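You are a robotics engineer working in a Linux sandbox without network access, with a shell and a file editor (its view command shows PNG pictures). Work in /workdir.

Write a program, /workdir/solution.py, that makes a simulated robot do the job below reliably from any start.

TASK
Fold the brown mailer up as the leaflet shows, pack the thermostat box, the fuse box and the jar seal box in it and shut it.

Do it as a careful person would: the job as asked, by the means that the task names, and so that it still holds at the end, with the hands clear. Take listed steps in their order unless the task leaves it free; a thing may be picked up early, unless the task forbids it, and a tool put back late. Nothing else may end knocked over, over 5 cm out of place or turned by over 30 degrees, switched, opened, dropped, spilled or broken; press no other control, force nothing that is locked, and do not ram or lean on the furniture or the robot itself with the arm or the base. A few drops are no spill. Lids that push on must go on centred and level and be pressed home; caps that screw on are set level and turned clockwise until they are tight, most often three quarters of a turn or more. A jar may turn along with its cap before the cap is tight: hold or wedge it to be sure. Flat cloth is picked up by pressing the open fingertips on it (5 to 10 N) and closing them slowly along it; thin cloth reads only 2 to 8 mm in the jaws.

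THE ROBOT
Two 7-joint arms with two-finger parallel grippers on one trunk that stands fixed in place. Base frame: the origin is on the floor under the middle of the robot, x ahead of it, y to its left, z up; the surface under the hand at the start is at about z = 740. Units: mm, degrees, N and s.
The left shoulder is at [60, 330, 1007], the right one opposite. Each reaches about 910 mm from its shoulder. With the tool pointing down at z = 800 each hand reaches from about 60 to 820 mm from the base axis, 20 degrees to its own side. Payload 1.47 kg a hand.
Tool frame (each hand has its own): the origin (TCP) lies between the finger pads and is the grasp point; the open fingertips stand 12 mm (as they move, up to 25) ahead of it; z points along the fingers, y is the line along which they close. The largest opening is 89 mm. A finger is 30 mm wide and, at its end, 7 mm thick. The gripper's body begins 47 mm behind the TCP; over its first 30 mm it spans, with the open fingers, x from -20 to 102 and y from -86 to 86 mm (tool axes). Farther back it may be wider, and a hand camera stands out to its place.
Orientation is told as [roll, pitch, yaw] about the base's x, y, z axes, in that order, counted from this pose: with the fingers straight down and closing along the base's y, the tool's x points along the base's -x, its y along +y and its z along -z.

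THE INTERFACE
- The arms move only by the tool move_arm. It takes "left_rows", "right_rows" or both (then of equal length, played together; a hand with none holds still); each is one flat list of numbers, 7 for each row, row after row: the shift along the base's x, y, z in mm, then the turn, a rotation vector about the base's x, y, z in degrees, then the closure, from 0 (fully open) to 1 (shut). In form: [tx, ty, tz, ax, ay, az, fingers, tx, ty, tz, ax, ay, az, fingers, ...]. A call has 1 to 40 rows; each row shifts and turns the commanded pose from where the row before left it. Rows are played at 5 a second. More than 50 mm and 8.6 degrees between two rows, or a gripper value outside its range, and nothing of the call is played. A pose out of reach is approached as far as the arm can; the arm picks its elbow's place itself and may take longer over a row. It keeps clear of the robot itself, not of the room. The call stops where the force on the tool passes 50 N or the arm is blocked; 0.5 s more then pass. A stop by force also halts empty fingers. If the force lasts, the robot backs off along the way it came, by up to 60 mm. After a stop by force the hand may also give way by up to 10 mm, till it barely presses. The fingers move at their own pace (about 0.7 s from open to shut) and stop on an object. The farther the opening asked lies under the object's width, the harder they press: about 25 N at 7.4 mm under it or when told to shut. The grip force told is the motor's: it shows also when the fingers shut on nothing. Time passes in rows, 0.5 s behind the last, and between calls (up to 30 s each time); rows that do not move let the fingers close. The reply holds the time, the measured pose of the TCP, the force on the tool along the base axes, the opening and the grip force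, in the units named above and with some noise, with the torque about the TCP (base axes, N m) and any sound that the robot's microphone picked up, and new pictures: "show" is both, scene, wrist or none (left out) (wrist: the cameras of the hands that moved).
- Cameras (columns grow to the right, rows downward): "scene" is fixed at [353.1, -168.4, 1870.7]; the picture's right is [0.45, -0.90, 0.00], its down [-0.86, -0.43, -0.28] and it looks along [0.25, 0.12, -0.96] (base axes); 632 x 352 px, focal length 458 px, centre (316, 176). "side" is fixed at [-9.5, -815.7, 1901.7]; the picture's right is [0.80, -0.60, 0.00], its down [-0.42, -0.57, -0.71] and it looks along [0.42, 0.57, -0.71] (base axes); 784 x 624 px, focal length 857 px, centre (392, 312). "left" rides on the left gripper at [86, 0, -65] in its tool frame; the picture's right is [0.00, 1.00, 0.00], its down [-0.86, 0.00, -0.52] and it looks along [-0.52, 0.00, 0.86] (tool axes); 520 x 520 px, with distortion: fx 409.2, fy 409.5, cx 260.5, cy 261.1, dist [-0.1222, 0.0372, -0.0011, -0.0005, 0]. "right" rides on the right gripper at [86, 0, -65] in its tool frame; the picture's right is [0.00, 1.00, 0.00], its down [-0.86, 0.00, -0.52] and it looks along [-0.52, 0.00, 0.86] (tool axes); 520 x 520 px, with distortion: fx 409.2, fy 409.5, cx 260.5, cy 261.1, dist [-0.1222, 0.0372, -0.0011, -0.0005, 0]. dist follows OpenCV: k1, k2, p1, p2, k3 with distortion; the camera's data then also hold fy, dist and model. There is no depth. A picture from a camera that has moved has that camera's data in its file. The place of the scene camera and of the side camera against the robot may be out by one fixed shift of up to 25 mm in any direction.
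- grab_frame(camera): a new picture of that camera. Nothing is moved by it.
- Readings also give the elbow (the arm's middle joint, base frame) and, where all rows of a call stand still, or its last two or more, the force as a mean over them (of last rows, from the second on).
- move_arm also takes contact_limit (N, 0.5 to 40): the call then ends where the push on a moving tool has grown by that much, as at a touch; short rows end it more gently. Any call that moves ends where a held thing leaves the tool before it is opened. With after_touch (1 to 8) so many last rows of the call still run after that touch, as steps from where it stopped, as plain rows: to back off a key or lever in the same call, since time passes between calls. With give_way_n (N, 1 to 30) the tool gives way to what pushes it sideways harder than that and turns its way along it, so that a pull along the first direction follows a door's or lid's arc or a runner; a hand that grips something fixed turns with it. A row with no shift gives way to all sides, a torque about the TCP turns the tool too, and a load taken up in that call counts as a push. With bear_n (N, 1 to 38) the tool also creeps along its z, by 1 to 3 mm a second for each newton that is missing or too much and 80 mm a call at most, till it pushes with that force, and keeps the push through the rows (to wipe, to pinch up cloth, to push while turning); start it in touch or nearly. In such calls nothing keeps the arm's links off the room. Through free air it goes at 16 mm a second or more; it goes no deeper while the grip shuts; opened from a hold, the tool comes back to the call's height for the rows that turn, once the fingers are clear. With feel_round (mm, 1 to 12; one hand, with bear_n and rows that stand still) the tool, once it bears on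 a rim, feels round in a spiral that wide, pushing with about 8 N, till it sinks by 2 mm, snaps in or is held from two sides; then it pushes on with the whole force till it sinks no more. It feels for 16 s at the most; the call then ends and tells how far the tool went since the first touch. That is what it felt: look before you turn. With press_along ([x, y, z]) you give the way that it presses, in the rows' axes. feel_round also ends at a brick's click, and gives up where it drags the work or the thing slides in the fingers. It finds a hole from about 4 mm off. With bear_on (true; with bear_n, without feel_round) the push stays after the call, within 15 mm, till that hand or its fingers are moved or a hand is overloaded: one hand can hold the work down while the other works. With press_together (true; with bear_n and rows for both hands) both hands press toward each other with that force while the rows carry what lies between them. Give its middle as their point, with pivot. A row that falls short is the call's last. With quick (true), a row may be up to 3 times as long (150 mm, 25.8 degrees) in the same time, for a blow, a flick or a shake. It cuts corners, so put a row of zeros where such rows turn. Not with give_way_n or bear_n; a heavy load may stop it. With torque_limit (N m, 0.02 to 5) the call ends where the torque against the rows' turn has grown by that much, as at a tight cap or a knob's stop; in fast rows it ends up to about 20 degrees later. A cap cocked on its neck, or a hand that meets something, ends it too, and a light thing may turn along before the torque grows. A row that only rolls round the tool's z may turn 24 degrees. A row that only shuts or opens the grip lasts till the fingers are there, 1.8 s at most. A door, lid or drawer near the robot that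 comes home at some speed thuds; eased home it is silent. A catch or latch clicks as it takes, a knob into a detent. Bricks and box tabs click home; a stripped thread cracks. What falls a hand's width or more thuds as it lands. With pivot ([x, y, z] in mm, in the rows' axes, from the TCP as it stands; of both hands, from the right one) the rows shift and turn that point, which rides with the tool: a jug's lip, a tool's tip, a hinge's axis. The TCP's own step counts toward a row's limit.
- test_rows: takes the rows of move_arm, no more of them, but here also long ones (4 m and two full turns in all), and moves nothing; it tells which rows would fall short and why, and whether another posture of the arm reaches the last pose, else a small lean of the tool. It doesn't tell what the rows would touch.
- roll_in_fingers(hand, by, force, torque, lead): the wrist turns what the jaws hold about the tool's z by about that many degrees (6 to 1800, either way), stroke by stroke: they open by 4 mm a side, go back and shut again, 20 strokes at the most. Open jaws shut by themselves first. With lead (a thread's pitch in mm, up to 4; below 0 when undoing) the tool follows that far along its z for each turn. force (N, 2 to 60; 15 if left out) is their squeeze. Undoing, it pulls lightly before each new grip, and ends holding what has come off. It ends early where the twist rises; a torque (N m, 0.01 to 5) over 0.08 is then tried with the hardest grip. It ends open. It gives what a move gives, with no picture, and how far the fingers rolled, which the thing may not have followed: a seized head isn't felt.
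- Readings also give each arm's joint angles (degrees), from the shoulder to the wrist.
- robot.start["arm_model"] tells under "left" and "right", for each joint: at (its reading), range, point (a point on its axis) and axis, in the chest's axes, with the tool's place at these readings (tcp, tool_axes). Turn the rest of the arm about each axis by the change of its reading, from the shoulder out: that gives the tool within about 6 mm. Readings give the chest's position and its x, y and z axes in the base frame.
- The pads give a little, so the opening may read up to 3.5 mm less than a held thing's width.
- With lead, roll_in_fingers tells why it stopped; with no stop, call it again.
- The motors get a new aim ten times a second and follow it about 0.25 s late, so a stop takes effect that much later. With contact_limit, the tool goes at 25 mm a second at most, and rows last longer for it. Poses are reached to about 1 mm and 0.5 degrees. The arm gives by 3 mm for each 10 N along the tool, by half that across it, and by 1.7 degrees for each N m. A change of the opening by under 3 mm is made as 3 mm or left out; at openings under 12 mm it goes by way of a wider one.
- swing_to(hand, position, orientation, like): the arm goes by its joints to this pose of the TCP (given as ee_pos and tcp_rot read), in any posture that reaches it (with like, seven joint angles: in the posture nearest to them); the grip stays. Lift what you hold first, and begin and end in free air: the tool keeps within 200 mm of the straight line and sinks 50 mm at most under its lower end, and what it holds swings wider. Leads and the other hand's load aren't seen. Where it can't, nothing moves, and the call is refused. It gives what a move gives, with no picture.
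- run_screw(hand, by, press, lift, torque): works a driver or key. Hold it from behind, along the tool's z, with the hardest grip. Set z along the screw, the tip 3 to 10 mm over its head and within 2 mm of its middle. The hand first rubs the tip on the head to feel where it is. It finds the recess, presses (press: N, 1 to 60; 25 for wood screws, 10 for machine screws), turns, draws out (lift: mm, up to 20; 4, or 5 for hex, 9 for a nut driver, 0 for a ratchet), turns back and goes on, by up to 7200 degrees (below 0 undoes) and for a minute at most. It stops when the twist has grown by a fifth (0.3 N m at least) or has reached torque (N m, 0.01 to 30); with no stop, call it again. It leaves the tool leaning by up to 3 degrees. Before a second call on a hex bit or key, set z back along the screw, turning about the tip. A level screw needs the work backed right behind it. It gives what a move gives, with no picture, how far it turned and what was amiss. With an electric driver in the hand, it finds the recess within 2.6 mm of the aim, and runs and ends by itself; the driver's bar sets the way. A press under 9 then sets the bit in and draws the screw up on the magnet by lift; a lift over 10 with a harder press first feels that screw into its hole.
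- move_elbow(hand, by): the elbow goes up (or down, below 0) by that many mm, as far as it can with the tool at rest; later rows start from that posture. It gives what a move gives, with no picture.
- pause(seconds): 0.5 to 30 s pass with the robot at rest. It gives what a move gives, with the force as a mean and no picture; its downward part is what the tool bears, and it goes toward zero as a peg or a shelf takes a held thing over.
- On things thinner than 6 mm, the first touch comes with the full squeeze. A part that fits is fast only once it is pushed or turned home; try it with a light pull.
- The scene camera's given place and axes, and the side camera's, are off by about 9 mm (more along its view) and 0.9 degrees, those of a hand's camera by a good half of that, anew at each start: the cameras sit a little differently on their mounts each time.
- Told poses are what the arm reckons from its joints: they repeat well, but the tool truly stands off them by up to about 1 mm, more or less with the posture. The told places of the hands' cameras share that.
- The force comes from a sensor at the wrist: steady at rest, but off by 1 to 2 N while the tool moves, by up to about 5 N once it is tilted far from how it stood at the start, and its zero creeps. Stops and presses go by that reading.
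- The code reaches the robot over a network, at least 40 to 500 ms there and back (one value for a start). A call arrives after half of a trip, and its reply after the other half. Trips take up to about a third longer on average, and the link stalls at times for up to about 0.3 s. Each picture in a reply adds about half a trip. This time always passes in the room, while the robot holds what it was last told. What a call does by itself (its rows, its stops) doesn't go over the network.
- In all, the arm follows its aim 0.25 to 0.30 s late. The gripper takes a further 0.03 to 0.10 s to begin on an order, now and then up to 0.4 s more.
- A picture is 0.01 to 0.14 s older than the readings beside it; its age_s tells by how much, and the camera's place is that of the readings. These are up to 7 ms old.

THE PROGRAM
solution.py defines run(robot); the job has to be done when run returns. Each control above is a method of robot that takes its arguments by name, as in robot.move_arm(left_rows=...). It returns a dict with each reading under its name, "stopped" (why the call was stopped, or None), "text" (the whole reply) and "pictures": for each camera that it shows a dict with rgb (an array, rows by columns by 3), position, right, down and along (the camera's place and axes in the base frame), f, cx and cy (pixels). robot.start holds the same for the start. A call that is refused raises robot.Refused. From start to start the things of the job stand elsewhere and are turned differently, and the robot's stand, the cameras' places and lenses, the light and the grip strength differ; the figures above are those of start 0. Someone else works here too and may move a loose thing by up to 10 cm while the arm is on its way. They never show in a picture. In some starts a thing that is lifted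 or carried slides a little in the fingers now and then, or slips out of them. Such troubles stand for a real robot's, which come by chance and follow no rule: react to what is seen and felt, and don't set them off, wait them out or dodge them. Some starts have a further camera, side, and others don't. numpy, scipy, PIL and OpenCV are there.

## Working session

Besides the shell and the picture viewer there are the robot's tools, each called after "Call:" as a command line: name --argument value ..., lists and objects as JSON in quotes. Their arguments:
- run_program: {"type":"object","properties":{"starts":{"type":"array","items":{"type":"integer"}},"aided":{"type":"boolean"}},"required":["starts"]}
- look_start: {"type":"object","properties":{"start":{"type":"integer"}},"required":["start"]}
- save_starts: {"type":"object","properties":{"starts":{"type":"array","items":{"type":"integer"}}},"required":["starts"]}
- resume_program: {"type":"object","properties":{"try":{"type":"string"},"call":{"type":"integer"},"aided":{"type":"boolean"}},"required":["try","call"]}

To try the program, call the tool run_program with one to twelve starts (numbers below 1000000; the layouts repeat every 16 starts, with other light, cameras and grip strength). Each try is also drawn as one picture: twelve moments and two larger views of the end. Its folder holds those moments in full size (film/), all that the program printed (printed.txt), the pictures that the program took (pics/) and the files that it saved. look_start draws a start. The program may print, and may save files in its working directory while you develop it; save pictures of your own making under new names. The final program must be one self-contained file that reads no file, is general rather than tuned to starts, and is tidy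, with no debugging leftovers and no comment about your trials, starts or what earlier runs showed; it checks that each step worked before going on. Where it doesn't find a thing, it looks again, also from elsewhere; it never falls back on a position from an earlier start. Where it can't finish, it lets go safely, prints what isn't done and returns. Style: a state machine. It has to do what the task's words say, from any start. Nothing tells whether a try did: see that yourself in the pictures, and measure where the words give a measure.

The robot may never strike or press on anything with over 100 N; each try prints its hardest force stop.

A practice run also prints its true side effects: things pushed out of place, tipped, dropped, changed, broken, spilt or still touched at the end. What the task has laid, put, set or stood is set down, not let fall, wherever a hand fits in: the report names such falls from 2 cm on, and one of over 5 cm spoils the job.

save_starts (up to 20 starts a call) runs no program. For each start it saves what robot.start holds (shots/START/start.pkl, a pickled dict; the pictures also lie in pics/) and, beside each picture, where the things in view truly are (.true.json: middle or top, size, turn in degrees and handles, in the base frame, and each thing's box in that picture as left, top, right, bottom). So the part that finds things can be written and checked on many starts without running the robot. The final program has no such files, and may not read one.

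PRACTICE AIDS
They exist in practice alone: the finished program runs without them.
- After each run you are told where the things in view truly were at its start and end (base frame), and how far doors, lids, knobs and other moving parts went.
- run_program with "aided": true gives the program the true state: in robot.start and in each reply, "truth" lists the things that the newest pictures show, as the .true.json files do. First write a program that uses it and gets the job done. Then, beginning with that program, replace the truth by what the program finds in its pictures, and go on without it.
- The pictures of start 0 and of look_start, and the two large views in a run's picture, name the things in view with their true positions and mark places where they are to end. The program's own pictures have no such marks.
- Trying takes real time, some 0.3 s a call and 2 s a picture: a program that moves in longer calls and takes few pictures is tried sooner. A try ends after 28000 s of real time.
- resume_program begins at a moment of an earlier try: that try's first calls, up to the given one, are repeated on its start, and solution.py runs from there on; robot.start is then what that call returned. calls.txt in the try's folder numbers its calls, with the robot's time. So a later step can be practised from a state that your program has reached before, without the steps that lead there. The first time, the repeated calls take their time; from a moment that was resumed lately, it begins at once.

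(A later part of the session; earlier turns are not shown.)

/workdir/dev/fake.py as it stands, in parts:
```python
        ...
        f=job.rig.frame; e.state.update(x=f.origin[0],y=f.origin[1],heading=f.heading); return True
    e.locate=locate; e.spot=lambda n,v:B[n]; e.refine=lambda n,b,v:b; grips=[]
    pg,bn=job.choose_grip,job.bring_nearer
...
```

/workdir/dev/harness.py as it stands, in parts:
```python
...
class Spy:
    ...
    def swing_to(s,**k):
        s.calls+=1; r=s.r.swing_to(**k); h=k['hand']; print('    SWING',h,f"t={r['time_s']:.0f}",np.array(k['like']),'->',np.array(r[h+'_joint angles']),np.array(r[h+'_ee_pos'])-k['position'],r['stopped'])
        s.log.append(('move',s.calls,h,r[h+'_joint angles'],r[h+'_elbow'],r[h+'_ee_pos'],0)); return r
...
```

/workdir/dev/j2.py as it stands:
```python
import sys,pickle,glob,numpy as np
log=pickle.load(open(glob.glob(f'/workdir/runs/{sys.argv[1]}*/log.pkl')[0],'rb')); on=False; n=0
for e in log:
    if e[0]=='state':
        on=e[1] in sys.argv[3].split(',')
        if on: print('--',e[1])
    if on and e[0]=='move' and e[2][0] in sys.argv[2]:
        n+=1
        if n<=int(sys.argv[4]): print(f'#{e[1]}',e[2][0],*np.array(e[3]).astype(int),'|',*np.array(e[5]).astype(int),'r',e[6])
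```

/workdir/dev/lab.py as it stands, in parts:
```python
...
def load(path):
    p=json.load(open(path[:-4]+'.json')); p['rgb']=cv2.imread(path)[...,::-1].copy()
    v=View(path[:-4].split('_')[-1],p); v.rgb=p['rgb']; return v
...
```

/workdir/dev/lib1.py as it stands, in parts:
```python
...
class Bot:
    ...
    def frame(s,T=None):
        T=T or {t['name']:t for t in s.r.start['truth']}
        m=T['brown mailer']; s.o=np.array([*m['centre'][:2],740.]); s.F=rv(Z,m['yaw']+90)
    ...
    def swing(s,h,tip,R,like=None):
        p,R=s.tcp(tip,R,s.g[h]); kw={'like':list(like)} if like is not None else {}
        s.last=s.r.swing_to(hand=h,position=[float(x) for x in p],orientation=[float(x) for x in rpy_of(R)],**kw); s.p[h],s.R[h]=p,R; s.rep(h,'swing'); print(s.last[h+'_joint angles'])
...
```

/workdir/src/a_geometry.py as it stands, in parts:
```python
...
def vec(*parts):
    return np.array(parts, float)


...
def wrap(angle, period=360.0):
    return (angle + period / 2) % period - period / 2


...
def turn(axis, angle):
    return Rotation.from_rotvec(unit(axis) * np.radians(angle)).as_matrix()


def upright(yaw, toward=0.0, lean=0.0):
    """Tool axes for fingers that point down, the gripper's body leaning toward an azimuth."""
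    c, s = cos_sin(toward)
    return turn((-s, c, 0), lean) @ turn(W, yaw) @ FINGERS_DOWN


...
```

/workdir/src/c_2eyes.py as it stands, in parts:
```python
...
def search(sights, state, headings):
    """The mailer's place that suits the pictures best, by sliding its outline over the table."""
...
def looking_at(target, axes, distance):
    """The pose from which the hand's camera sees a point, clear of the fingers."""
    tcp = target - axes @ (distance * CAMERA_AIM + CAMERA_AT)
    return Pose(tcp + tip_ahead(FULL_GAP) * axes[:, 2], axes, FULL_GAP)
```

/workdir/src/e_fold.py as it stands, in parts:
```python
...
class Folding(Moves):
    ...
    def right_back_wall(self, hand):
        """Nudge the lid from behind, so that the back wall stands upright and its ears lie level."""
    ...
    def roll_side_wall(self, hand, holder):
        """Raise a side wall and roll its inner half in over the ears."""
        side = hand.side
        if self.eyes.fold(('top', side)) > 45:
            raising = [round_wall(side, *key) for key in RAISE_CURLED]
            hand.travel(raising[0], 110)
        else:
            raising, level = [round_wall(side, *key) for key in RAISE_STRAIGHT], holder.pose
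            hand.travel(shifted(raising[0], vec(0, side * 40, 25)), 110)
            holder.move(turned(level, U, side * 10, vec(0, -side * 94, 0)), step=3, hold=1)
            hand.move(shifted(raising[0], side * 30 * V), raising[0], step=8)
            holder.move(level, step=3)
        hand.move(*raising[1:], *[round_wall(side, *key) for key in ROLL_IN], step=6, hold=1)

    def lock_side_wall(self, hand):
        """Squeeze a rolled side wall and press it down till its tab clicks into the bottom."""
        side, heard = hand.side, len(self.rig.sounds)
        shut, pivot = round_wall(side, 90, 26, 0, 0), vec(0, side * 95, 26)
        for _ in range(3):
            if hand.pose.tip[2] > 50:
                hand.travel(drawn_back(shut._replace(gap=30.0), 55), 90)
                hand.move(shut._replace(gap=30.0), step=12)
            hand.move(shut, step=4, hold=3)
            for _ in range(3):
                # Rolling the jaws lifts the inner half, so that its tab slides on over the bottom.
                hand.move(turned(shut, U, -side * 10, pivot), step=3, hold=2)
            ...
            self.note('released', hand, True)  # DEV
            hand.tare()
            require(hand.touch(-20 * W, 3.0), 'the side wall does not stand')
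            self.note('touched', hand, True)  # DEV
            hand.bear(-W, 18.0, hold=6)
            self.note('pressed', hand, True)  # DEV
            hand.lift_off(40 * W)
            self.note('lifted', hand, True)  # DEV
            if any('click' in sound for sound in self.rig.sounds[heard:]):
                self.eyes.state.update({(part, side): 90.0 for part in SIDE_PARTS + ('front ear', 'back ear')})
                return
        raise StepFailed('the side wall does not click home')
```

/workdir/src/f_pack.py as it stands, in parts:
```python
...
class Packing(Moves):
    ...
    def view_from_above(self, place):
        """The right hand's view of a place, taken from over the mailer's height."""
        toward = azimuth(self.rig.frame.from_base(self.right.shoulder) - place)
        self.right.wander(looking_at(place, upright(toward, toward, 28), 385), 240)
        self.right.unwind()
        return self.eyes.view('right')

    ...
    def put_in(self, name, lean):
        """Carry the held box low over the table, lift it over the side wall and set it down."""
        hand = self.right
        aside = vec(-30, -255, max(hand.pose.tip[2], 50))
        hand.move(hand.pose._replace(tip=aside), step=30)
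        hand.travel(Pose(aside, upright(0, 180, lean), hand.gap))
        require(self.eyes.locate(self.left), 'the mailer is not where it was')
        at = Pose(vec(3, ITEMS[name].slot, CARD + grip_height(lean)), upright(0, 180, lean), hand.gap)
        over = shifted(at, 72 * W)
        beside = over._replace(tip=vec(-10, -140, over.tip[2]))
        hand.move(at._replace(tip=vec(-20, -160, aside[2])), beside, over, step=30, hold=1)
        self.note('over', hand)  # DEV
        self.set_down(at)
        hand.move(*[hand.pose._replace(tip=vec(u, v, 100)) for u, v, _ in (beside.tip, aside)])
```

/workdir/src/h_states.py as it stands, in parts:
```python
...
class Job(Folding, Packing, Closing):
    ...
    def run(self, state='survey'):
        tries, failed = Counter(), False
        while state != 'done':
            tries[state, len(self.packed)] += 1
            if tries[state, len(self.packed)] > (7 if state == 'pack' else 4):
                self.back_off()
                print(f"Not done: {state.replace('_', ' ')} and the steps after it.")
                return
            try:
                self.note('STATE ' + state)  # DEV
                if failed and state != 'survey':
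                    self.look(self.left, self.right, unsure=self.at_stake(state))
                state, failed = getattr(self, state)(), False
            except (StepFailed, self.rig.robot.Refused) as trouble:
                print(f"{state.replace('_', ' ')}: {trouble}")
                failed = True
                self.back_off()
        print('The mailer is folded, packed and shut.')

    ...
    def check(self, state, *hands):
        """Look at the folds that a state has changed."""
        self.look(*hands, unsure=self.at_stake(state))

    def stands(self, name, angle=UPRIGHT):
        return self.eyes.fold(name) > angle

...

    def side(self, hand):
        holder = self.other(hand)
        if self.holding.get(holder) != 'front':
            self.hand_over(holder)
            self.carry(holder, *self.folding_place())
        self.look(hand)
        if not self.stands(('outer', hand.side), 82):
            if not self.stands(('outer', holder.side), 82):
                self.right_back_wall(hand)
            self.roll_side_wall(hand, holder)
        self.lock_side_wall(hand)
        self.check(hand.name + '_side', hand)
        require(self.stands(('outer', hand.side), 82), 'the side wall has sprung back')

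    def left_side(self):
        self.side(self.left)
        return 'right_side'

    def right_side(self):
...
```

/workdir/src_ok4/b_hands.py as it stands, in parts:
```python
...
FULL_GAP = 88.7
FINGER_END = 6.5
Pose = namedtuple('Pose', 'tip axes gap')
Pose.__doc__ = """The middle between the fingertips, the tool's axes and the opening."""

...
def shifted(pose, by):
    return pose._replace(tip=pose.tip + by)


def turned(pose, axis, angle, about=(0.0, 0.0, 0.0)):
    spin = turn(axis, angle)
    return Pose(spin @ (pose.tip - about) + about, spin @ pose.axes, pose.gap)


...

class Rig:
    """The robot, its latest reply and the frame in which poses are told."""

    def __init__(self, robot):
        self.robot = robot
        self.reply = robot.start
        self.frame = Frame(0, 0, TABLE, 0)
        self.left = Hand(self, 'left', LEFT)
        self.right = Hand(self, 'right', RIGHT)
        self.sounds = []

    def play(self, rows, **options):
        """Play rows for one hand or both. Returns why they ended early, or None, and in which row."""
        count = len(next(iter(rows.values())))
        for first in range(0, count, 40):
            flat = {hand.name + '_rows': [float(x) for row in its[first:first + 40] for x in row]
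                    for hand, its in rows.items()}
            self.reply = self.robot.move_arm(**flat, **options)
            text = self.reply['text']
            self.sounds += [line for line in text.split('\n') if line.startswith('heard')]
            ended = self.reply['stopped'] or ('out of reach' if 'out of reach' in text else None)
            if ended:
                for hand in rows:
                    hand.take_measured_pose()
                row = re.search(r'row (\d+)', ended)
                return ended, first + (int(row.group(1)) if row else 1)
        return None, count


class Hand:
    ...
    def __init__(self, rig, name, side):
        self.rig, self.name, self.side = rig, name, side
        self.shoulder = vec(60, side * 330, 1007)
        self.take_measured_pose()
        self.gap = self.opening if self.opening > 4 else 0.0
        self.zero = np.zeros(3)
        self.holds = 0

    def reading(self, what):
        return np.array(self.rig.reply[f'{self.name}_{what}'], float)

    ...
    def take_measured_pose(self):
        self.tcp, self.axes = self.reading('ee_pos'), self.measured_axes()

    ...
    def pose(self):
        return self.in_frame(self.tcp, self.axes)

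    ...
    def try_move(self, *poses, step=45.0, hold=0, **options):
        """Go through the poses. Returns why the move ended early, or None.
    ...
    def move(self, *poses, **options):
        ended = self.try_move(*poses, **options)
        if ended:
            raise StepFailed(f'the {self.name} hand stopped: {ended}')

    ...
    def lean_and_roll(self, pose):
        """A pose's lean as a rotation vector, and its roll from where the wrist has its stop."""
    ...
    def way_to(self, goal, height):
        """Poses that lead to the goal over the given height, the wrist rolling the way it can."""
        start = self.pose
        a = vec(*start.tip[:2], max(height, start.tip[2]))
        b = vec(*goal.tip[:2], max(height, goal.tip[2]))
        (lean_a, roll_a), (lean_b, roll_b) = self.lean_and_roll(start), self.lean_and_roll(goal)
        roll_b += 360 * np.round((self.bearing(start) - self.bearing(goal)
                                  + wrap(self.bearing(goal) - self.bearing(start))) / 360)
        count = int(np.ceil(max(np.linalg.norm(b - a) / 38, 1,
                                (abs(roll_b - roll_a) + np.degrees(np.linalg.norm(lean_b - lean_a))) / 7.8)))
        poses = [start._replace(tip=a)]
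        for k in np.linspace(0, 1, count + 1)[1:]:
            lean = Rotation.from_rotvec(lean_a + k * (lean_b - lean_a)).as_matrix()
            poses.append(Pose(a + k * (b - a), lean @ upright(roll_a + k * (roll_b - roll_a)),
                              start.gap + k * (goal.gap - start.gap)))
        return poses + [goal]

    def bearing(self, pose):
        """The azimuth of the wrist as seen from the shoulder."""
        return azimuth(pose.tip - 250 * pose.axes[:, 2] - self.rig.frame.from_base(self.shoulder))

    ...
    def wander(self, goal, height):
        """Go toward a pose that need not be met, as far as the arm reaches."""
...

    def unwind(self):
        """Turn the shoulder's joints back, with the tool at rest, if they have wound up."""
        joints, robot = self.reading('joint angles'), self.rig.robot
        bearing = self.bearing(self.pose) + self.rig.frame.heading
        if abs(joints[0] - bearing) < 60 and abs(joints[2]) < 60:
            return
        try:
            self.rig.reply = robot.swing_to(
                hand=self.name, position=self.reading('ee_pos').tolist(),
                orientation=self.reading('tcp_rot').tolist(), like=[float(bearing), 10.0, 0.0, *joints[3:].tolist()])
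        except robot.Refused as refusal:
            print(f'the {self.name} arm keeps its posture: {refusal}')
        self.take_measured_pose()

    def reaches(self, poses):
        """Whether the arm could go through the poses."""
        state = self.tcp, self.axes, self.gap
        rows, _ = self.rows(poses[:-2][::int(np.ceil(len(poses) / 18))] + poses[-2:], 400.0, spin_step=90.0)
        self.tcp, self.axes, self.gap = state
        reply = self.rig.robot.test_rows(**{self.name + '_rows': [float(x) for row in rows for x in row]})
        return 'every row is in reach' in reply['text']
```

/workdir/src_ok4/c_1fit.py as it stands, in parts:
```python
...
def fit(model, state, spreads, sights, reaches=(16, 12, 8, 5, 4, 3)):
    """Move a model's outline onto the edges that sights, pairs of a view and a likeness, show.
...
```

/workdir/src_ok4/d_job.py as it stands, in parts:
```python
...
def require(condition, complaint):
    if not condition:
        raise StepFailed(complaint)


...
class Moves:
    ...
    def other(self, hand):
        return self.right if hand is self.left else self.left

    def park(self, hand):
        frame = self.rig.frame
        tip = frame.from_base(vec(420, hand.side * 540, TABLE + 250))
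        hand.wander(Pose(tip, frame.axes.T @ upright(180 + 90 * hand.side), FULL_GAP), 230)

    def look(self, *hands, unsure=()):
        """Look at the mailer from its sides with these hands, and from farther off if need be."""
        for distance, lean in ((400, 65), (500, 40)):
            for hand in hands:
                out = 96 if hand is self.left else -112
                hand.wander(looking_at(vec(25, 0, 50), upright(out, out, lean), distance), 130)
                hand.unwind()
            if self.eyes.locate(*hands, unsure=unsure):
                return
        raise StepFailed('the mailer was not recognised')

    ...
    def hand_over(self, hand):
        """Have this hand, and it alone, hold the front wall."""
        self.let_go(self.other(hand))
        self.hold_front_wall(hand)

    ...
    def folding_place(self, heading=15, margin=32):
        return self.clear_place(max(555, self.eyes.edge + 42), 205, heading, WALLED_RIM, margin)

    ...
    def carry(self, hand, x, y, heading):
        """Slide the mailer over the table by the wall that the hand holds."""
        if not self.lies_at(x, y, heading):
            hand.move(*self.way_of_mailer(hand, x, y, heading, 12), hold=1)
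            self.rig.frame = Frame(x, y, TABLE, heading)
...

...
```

```bash
cd /workdir && python3 - <<'E'
import re
p='src/b_hands.py'; s=open(p).read()
s=s.replace('''class Rig:
''','''class Linkage:
    """An arm's joints, as the robot's own model tells them."""

    def __init__(self, start, name):
        self.model = {key: np.array(value, float) for key, value in start['arm_model'][name].items()}
        self.chest = np.array(start['chest axes'], float).T, np.array(start['chest position'], float)

    def tool(self, joints):
        """The TCP and the tool's axes in the base frame at these joint angles."""
        model, (axes, shift) = self.model, self.chest
        for point, axis, change in zip(model['point'], model['axis'], joints - model['at']):
            spin = turn(axis, change)
            axes, shift = axes @ spin, shift + axes @ (point - spin @ point)
        return axes @ model['tcp'] + shift, axes @ model['tool_axes'].T

    def natural(self, tcp, axes, bearing):
        """Joint angles for a pose, with the elbow up and the wrist bent its usual way."""
        def misfit(joints):
            place, its_axes = self.tool(joints)
            return np.r_[place - tcp, 200 * (its_axes - axes).ravel(), 0.2 * (joints[0] - bearing), 0.2 * joints[2]]

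        low, high = self.model['range'].T.copy()
        low[5] = 0.0
        fits = [optimize.least_squares(misfit, [bearing, 15, 0, 110, 0, 60, roll], bounds=(low, high), max_nfev=40)
                for roll in (-120, 0, 120)]
        return min(fits, key=lambda fit: fit.cost).x


class Rig:
''')
s=s.replace('''        self.shoulder = vec(60, side * 330, 1007)
''','''        self.shoulder = vec(60, side * 330, 1007)
        self.linkage = Linkage(rig.robot.start, name)
''')
old=s[s.index("    def unwind(self):"):s.index("    def reaches(self")]
new='''    def unwind(self):
        """Undo a wound-up shoulder or a flipped wrist by a swing. Returns whether there was need."""
        joints, robot = self.reading('joint angles'), self.rig.robot
        if abs(joints[0] - self.bearing(self.pose) - self.rig.frame.heading) < 60 > abs(joints[2]) and joints[5] > 0:
            return False
        u, v, w = self.pose.tip
        if np.hypot(u, v) < 260 and w < SWING_HEIGHT:
            self.try_move(shifted(self.pose, vec(-20, self.side * 130, SWING_HEIGHT - w)), hold=1)
            self.take_measured_pose()
        like = self.linkage.natural(self.tcp, self.axes, wrap(self.bearing(self.pose) + self.rig.frame.heading))
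        try:
            self.rig.reply = robot.swing_to(hand=self.name, position=self.reading('ee_pos').tolist(),
                                            orientation=self.reading('tcp_rot').tolist(), like=like.tolist())
        except robot.Refused as refusal:
            print(f'the {self.name} arm keeps its posture: {refusal}')
        self.take_measured_pose()
        return True

    def visit(self, goal, height):
        """Wander to a pose well off the mailer, and leave it in the arm's natural posture."""
        if self.reading('joint angles')[5] < 0:
            self.unwind()
        self.wander(goal, height)
        if self.unwind():
            self.wander(goal, height)

'''
s=s.replace(old,new)
s=s.replace("FINGER_END = 6.5\n","FINGER_END = 6.5\nSWING_HEIGHT = 275.0\n")
old=s[s.index("        (lean_a, roll_a), (lean_b, roll_b)"):s.index("        count = int(np.ceil(max(np.linalg.norm(b - a) / 38")]
new='''        (lean_a, roll_a), (lean_b, roll_b) = self.lean_and_roll(start), self.lean_and_roll(goal)
        last_joint = self.side * self.reading('joint angles')[6]
        if abs(last_joint) > 140:
            by_joint = self.bearing(start) + 180 + last_joint
            roll_a = by_joint + wrap(roll_a - by_joint)
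        roll_b += 360 * np.round((self.bearing(start) - self.bearing(goal)
                                  + wrap(self.bearing(goal) - self.bearing(start))) / 360)
'''
s=s.replace(old,new)
open(p,'w').write(s)

p='src/d_job.py'; s=open(p).read()
s=s.replace("hand.wander(Pose(tip, frame.axes.T @ upright(180 + 90 * hand.side), FULL_GAP), 230)","hand.visit(Pose(tip, frame.axes.T @ upright(180 + 90 * hand.side), FULL_GAP), 230)")
s=s.replace('''                hand.wander(looking_at(vec(25, 0, 50), upright(out, out, lean), distance), 130)
                hand.unwind()
''','''                hand.visit(looking_at(vec(25, 0, 50), upright(out, out, lean), distance), 130)
''')
open(p,'w').write(s)
p='src/f_pack.py'; s=open(p).read()
s=s.replace('''        self.right.wander(looking_at(place, upright(toward, toward, 28), 385), 240)
        self.right.unwind()
''','''        self.right.visit(looking_at(place, upright(toward, toward, 28), 385), 240)
''')
open(p,'w').write(s)
E
grep -n "def looking_at" -A8 src/c_*.py; python3 dev/j2.py 085_start10 r pack 30
```

```text
src/c_2eyes.py:131:def looking_at(target, axes, distance):
src/c_2eyes.py-132-    """The pose from which the hand's camera sees a point, clear of the fingers."""
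src/c_2eyes.py-133-    tcp = target - axes @ (distance * CAMERA_AIM + CAMERA_AT)
src/c_2eyes.py-134-    return Pose(tcp + tip_ahead(FULL_GAP) * axes[:, 2], axes, FULL_GAP)
-- pack
#262 r 20 -1 -4 117 0 35 0 | 609 -174 1037 r 19
#265 r 4 29 11 102 -10 36 -172 | 659 -164 840 r 29
#267 r 1 34 15 102 -16 32 -168 | 660 -164 801 r 4
#268 r 0 37 17 102 -20 31 -165 | 660 -164 779 r 6
#269 r 0 37 17 102 -20 31 -165 | 661 -164 781 r 4
#270 r -1 33 19 102 -18 34 -166 | 660 -164 814 r 4
#271 r 0 18 21 126 -19 25 -158 | 549 -136 813 r 4
#272 r 3 18 18 125 -20 27 -145 | 549 -135 814 r 6
#275 r 35 50 19 67 -27 57 -122 | 564 167 846 r 14
#276 r 35 50 19 67 -27 57 -122 | 564 167 846 r 2
#277 r 35 56 17 68 -29 50 -120 | 564 168 776 r 33
#278 r 35 55 17 69 -29 50 -120 | 564 167 776 r 3
#279 r 34 49 19 66 -27 58 -123 | 564 168 855 r 3
#280 r 0 12 23 124 -16 33 -148 | 549 -135 863 r 8
-- pack
#281 r -5 -1 21 117 1 35 -1 | 610 -173 1037 r 31
#284 r 11 30 -4 101 6 36 168 | 679 -242 840 r 30
#286 r 12 34 -5 101 7 32 168 | 679 -241 802 r 4
#287 r 15 36 -8 102 11 30 165 | 679 -242 780 r 6
#288 r 15 36 -8 102 11 30 165 | 679 -242 781 r 4
#289 r 16 33 -9 101 10 34 166 | 679 -242 814 r 4
#290 r 54 20 -32 126 19 25 174 | 549 -136 814 r 6
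#291 r 74 28 -52 124 35 30 175 | 549 -135 814 r 6
#292 r 75 28 -52 124 34 30 175 | 549 -134 815 r 2
#295 r 93 90 -99 94 89 87 175 | 562 30 848 r 12
#296 r 93 90 -97 95 90 85 175 | 562 30 832 r 28
#297 r 93 90 -97 95 90 85 175 | 563 31 830 r 3
#298 r 94 87 -104 95 86 92 175 | 548 30 898 r 5
#299 r 89 92 -115 92 92 103 175 | 547 32 938 r 40
-- pack
#304 r 90 91 -114 92 91 102 175 | 546 32 939 r 27
#305 r 92 86 -110 92 86 98 175 | 545 32 939 r 0
-- pack
-- pack
-- pack
-- pack
-- pack
```

```bash
cd /workdir && python3 - <<'E'
p='src/f_pack.py'; s=open(p).read()
s=s.replace('''        hand.move(hand.pose._replace(tip=aside), step=30)
''','''        there = hand.pose._replace(tip=aside)
        hand.move(turned(there, W, wrap(hand.bearing(there) - hand.bearing(hand.pose)), aside), step=30)
''')
open(p,'w').write(s)
E
python3 - <<'E'
import sys,pickle,glob,time,numpy as np
src=''.join(open(f).read() for f in sorted(glob.glob('/workdir/src/[a-b]_*.py')))
G={}; exec(src,G); np.set_printoptions(precision=0,suppress=True)
st=pickle.load(open('/workdir/shots/9/start.pkl','rb'))
print([k for k in st])
for h,q in (('right',[116,-75,-89,135,-55,16,-26]),('left',[-65,110,134,113,97,-94,-175]),('left',[21,12,-1,125,136,-24,-106]),('right',[92,86,-110,92,86,98,175]),('right',[112,39,-87,122,-91,-39,175])):
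    L=G['Linkage'](st,h); p,R=L.tool(np.array(q,float)); t=time.time()
    b=G['azimuth'](p-250*R[:,2]-np.array([60,330*(1 if h=='left' else -1),0]))
    n=L.natural(p,R,b); print(h,p,round(b),n,np.linalg.norm(L.tool(n)[0]-p).round(2),round(time.time()-t,2))
E
```

```text
['stopped', 'text', 'time_s', 'left_ee_pos', 'left_tcp_rot', 'left_wrist_force', 'left_moment', 'left_finger_gap', 'left_grasp_force', 'left_joint angles', 'left_elbow', 'right_ee_pos', 'right_tcp_rot', 'right_wrist_force', 'right_moment', 'right_finger_gap', 'right_grasp_force', 'right_joint angles', 'right_elbow', 'chest position', 'chest axes', 'pictures', 'arm_model']
right [ 507.  -28. 1000.] 11 [  15.   -2.    4.  132.   89.   51. -123.] 0.02 0.05
left [507. 384. 960.] 30 [  4.  -9. -27. 136.  51.  54. -94.] 0.17 0.04
left [520. 289. 860.] -12 [ -5.  -1.   7. 147. -57.  10.  72.] 0.05 0.03
right [546.  32. 941.] 40 [  39.   20.   -0.   98.   -8.   53. -140.] 0.0 0.05
right [423.  85. 932.] 51 [ 36.   3.   6. 135. -58.   0. 122.] 2.01 0.05
```

```bash
cd /workdir && python3 - <<'E'
p='src/b_hands.py'; s=open(p).read()
s=s.replace("        self.sounds = []\n","        self.clicked = False\n        self.sounds = []  # DEV\n")
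s=s.replace("""            self.sounds += [line for line in text.split('\\n') if line.startswith('heard')]
""","""            self.clicked |= bool(re.search(r'^heard.*click', text, re.MULTILINE))
            self.sounds += [line for line in text.split('\\n') if line.startswith('heard')]  # DEV
""")
open(p,'w').write(s)
p='src/e_fold.py'; s=open(p).read()
s=s.replace("        side, heard = hand.side, len(self.rig.sounds)\n","        side = hand.side\n")
s=s.replace("            if any('click' in sound for sound in self.rig.sounds[heard:]):\n","            if self.rig.clicked:\n")
open(p,'w').write(s)
p='src/h_states.py'; s=open(p).read()
s=s.replace('''                state, failed = getattr(self, state)(), False
''','''                state, failed = getattr(self, state)(), False
                self.rig.clicked = False
''')
old=s[s.index("    def side(self, hand):"):s.index("    def left_side(self):")]
new='''    def side(self, hand):
        holder, wall = self.other(hand), ('outer', hand.side)
        if self.rig.clicked and self.stands(wall, 82):
            return
        if self.holding.get(holder) != 'front':
            self.hand_over(holder)
            self.carry(holder, *self.folding_place())
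        self.look(hand)
        self.rig.clicked = False
        if not self.stands(wall, 82):
            if not self.stands(('outer', holder.side), 82):
                self.right_back_wall(hand)
            self.roll_side_wall(hand, holder)
        self.lock_side_wall(hand)
        self.check(hand.name + '_side', hand)
        require(self.stands(wall, 82), 'the side wall has sprung back')

'''
s=s.replace(old,new)
open(p,'w').write(s)
E
sed -i "s/e.locate=locate;/e.locate=locate;/" dev/fake.py; python3 dev/fake.py 7 9 10 11 2>&1 | cut -c1-170 | head -30; ./build.sh; grep -h "heard" runs/085_start8/full.txt | head -3
```

```text
   ear back [0. 0. 0.]
   ear front [0. 0. 0.]
   ear back [0. 0. 0.]
   ear front [0. 0. 0.]
The mailer is folded, packed and shut.
7 t 777 places [517 200  12] [555 205  15] [570 115   3] [('jar ', 12, True), ('fuse', 12, True), ('ther', 12, True)]
   ear back [0. 0. 0.]
   ear front [0. 0. 0.]
   ear back [0. 0. 0.]
   ear front [0. 0. 0.]
The mailer is folded, packed and shut.
9 t 781 places [517 200  12] [555 290  15] [570 115   3] [('jar ', 12, True), ('fuse', 12, True), ('ther', 18, False), ('ther', 12, True)]
     ('back_wall', 'left') 0 2 [ -23.   55.  -19.   90.   70.  113. -175.] [540. 420. 821.]
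     ('left_side', 'left') 175 53 [ 175. -106. -131.   -3.    4.  152. -112.] [586. 373. 864.]
   ear back [0. 0. 0.]
   ear front [0. 0. 0.]
   ear back [0. 0. 0.]
   ear front [0. 0. 0.]
The mailer is folded, packed and shut.
10 t 810 places [517 200  12] [555 205  15] [570 115   3] [('fuse', 12, True), ('ther', 12, True), ('jar ', 12, False), ('jar ', 12, True)]
   ear back [0. 0. 0.]
   ear front [0. 0. 0.]
   ear back [0. 0. 0.]
   ear front [0. 0. 0.]
The mailer is folded, packed and shut.
11 t 766 places [514 225  12] [555 235  15] [570 120   3] [('jar ', 12, True), ('fuse', 12, True), ('ther', 12, True)]
     ('back_wall', 'left') 0 3 [ -22.   47.  -10.  102.   70.  102. -175.] [540. 345. 821.]
touched t=416 #192 l [-3.4 87.8 69.2] F [-0.3  0.1  1. ] gap 0.0 ['heard: click']
touched t=496 #230 r [ -4.7 -85.1  68.6] F [-0.   1.   1.6] gap 0.0 ['heard: click']
```

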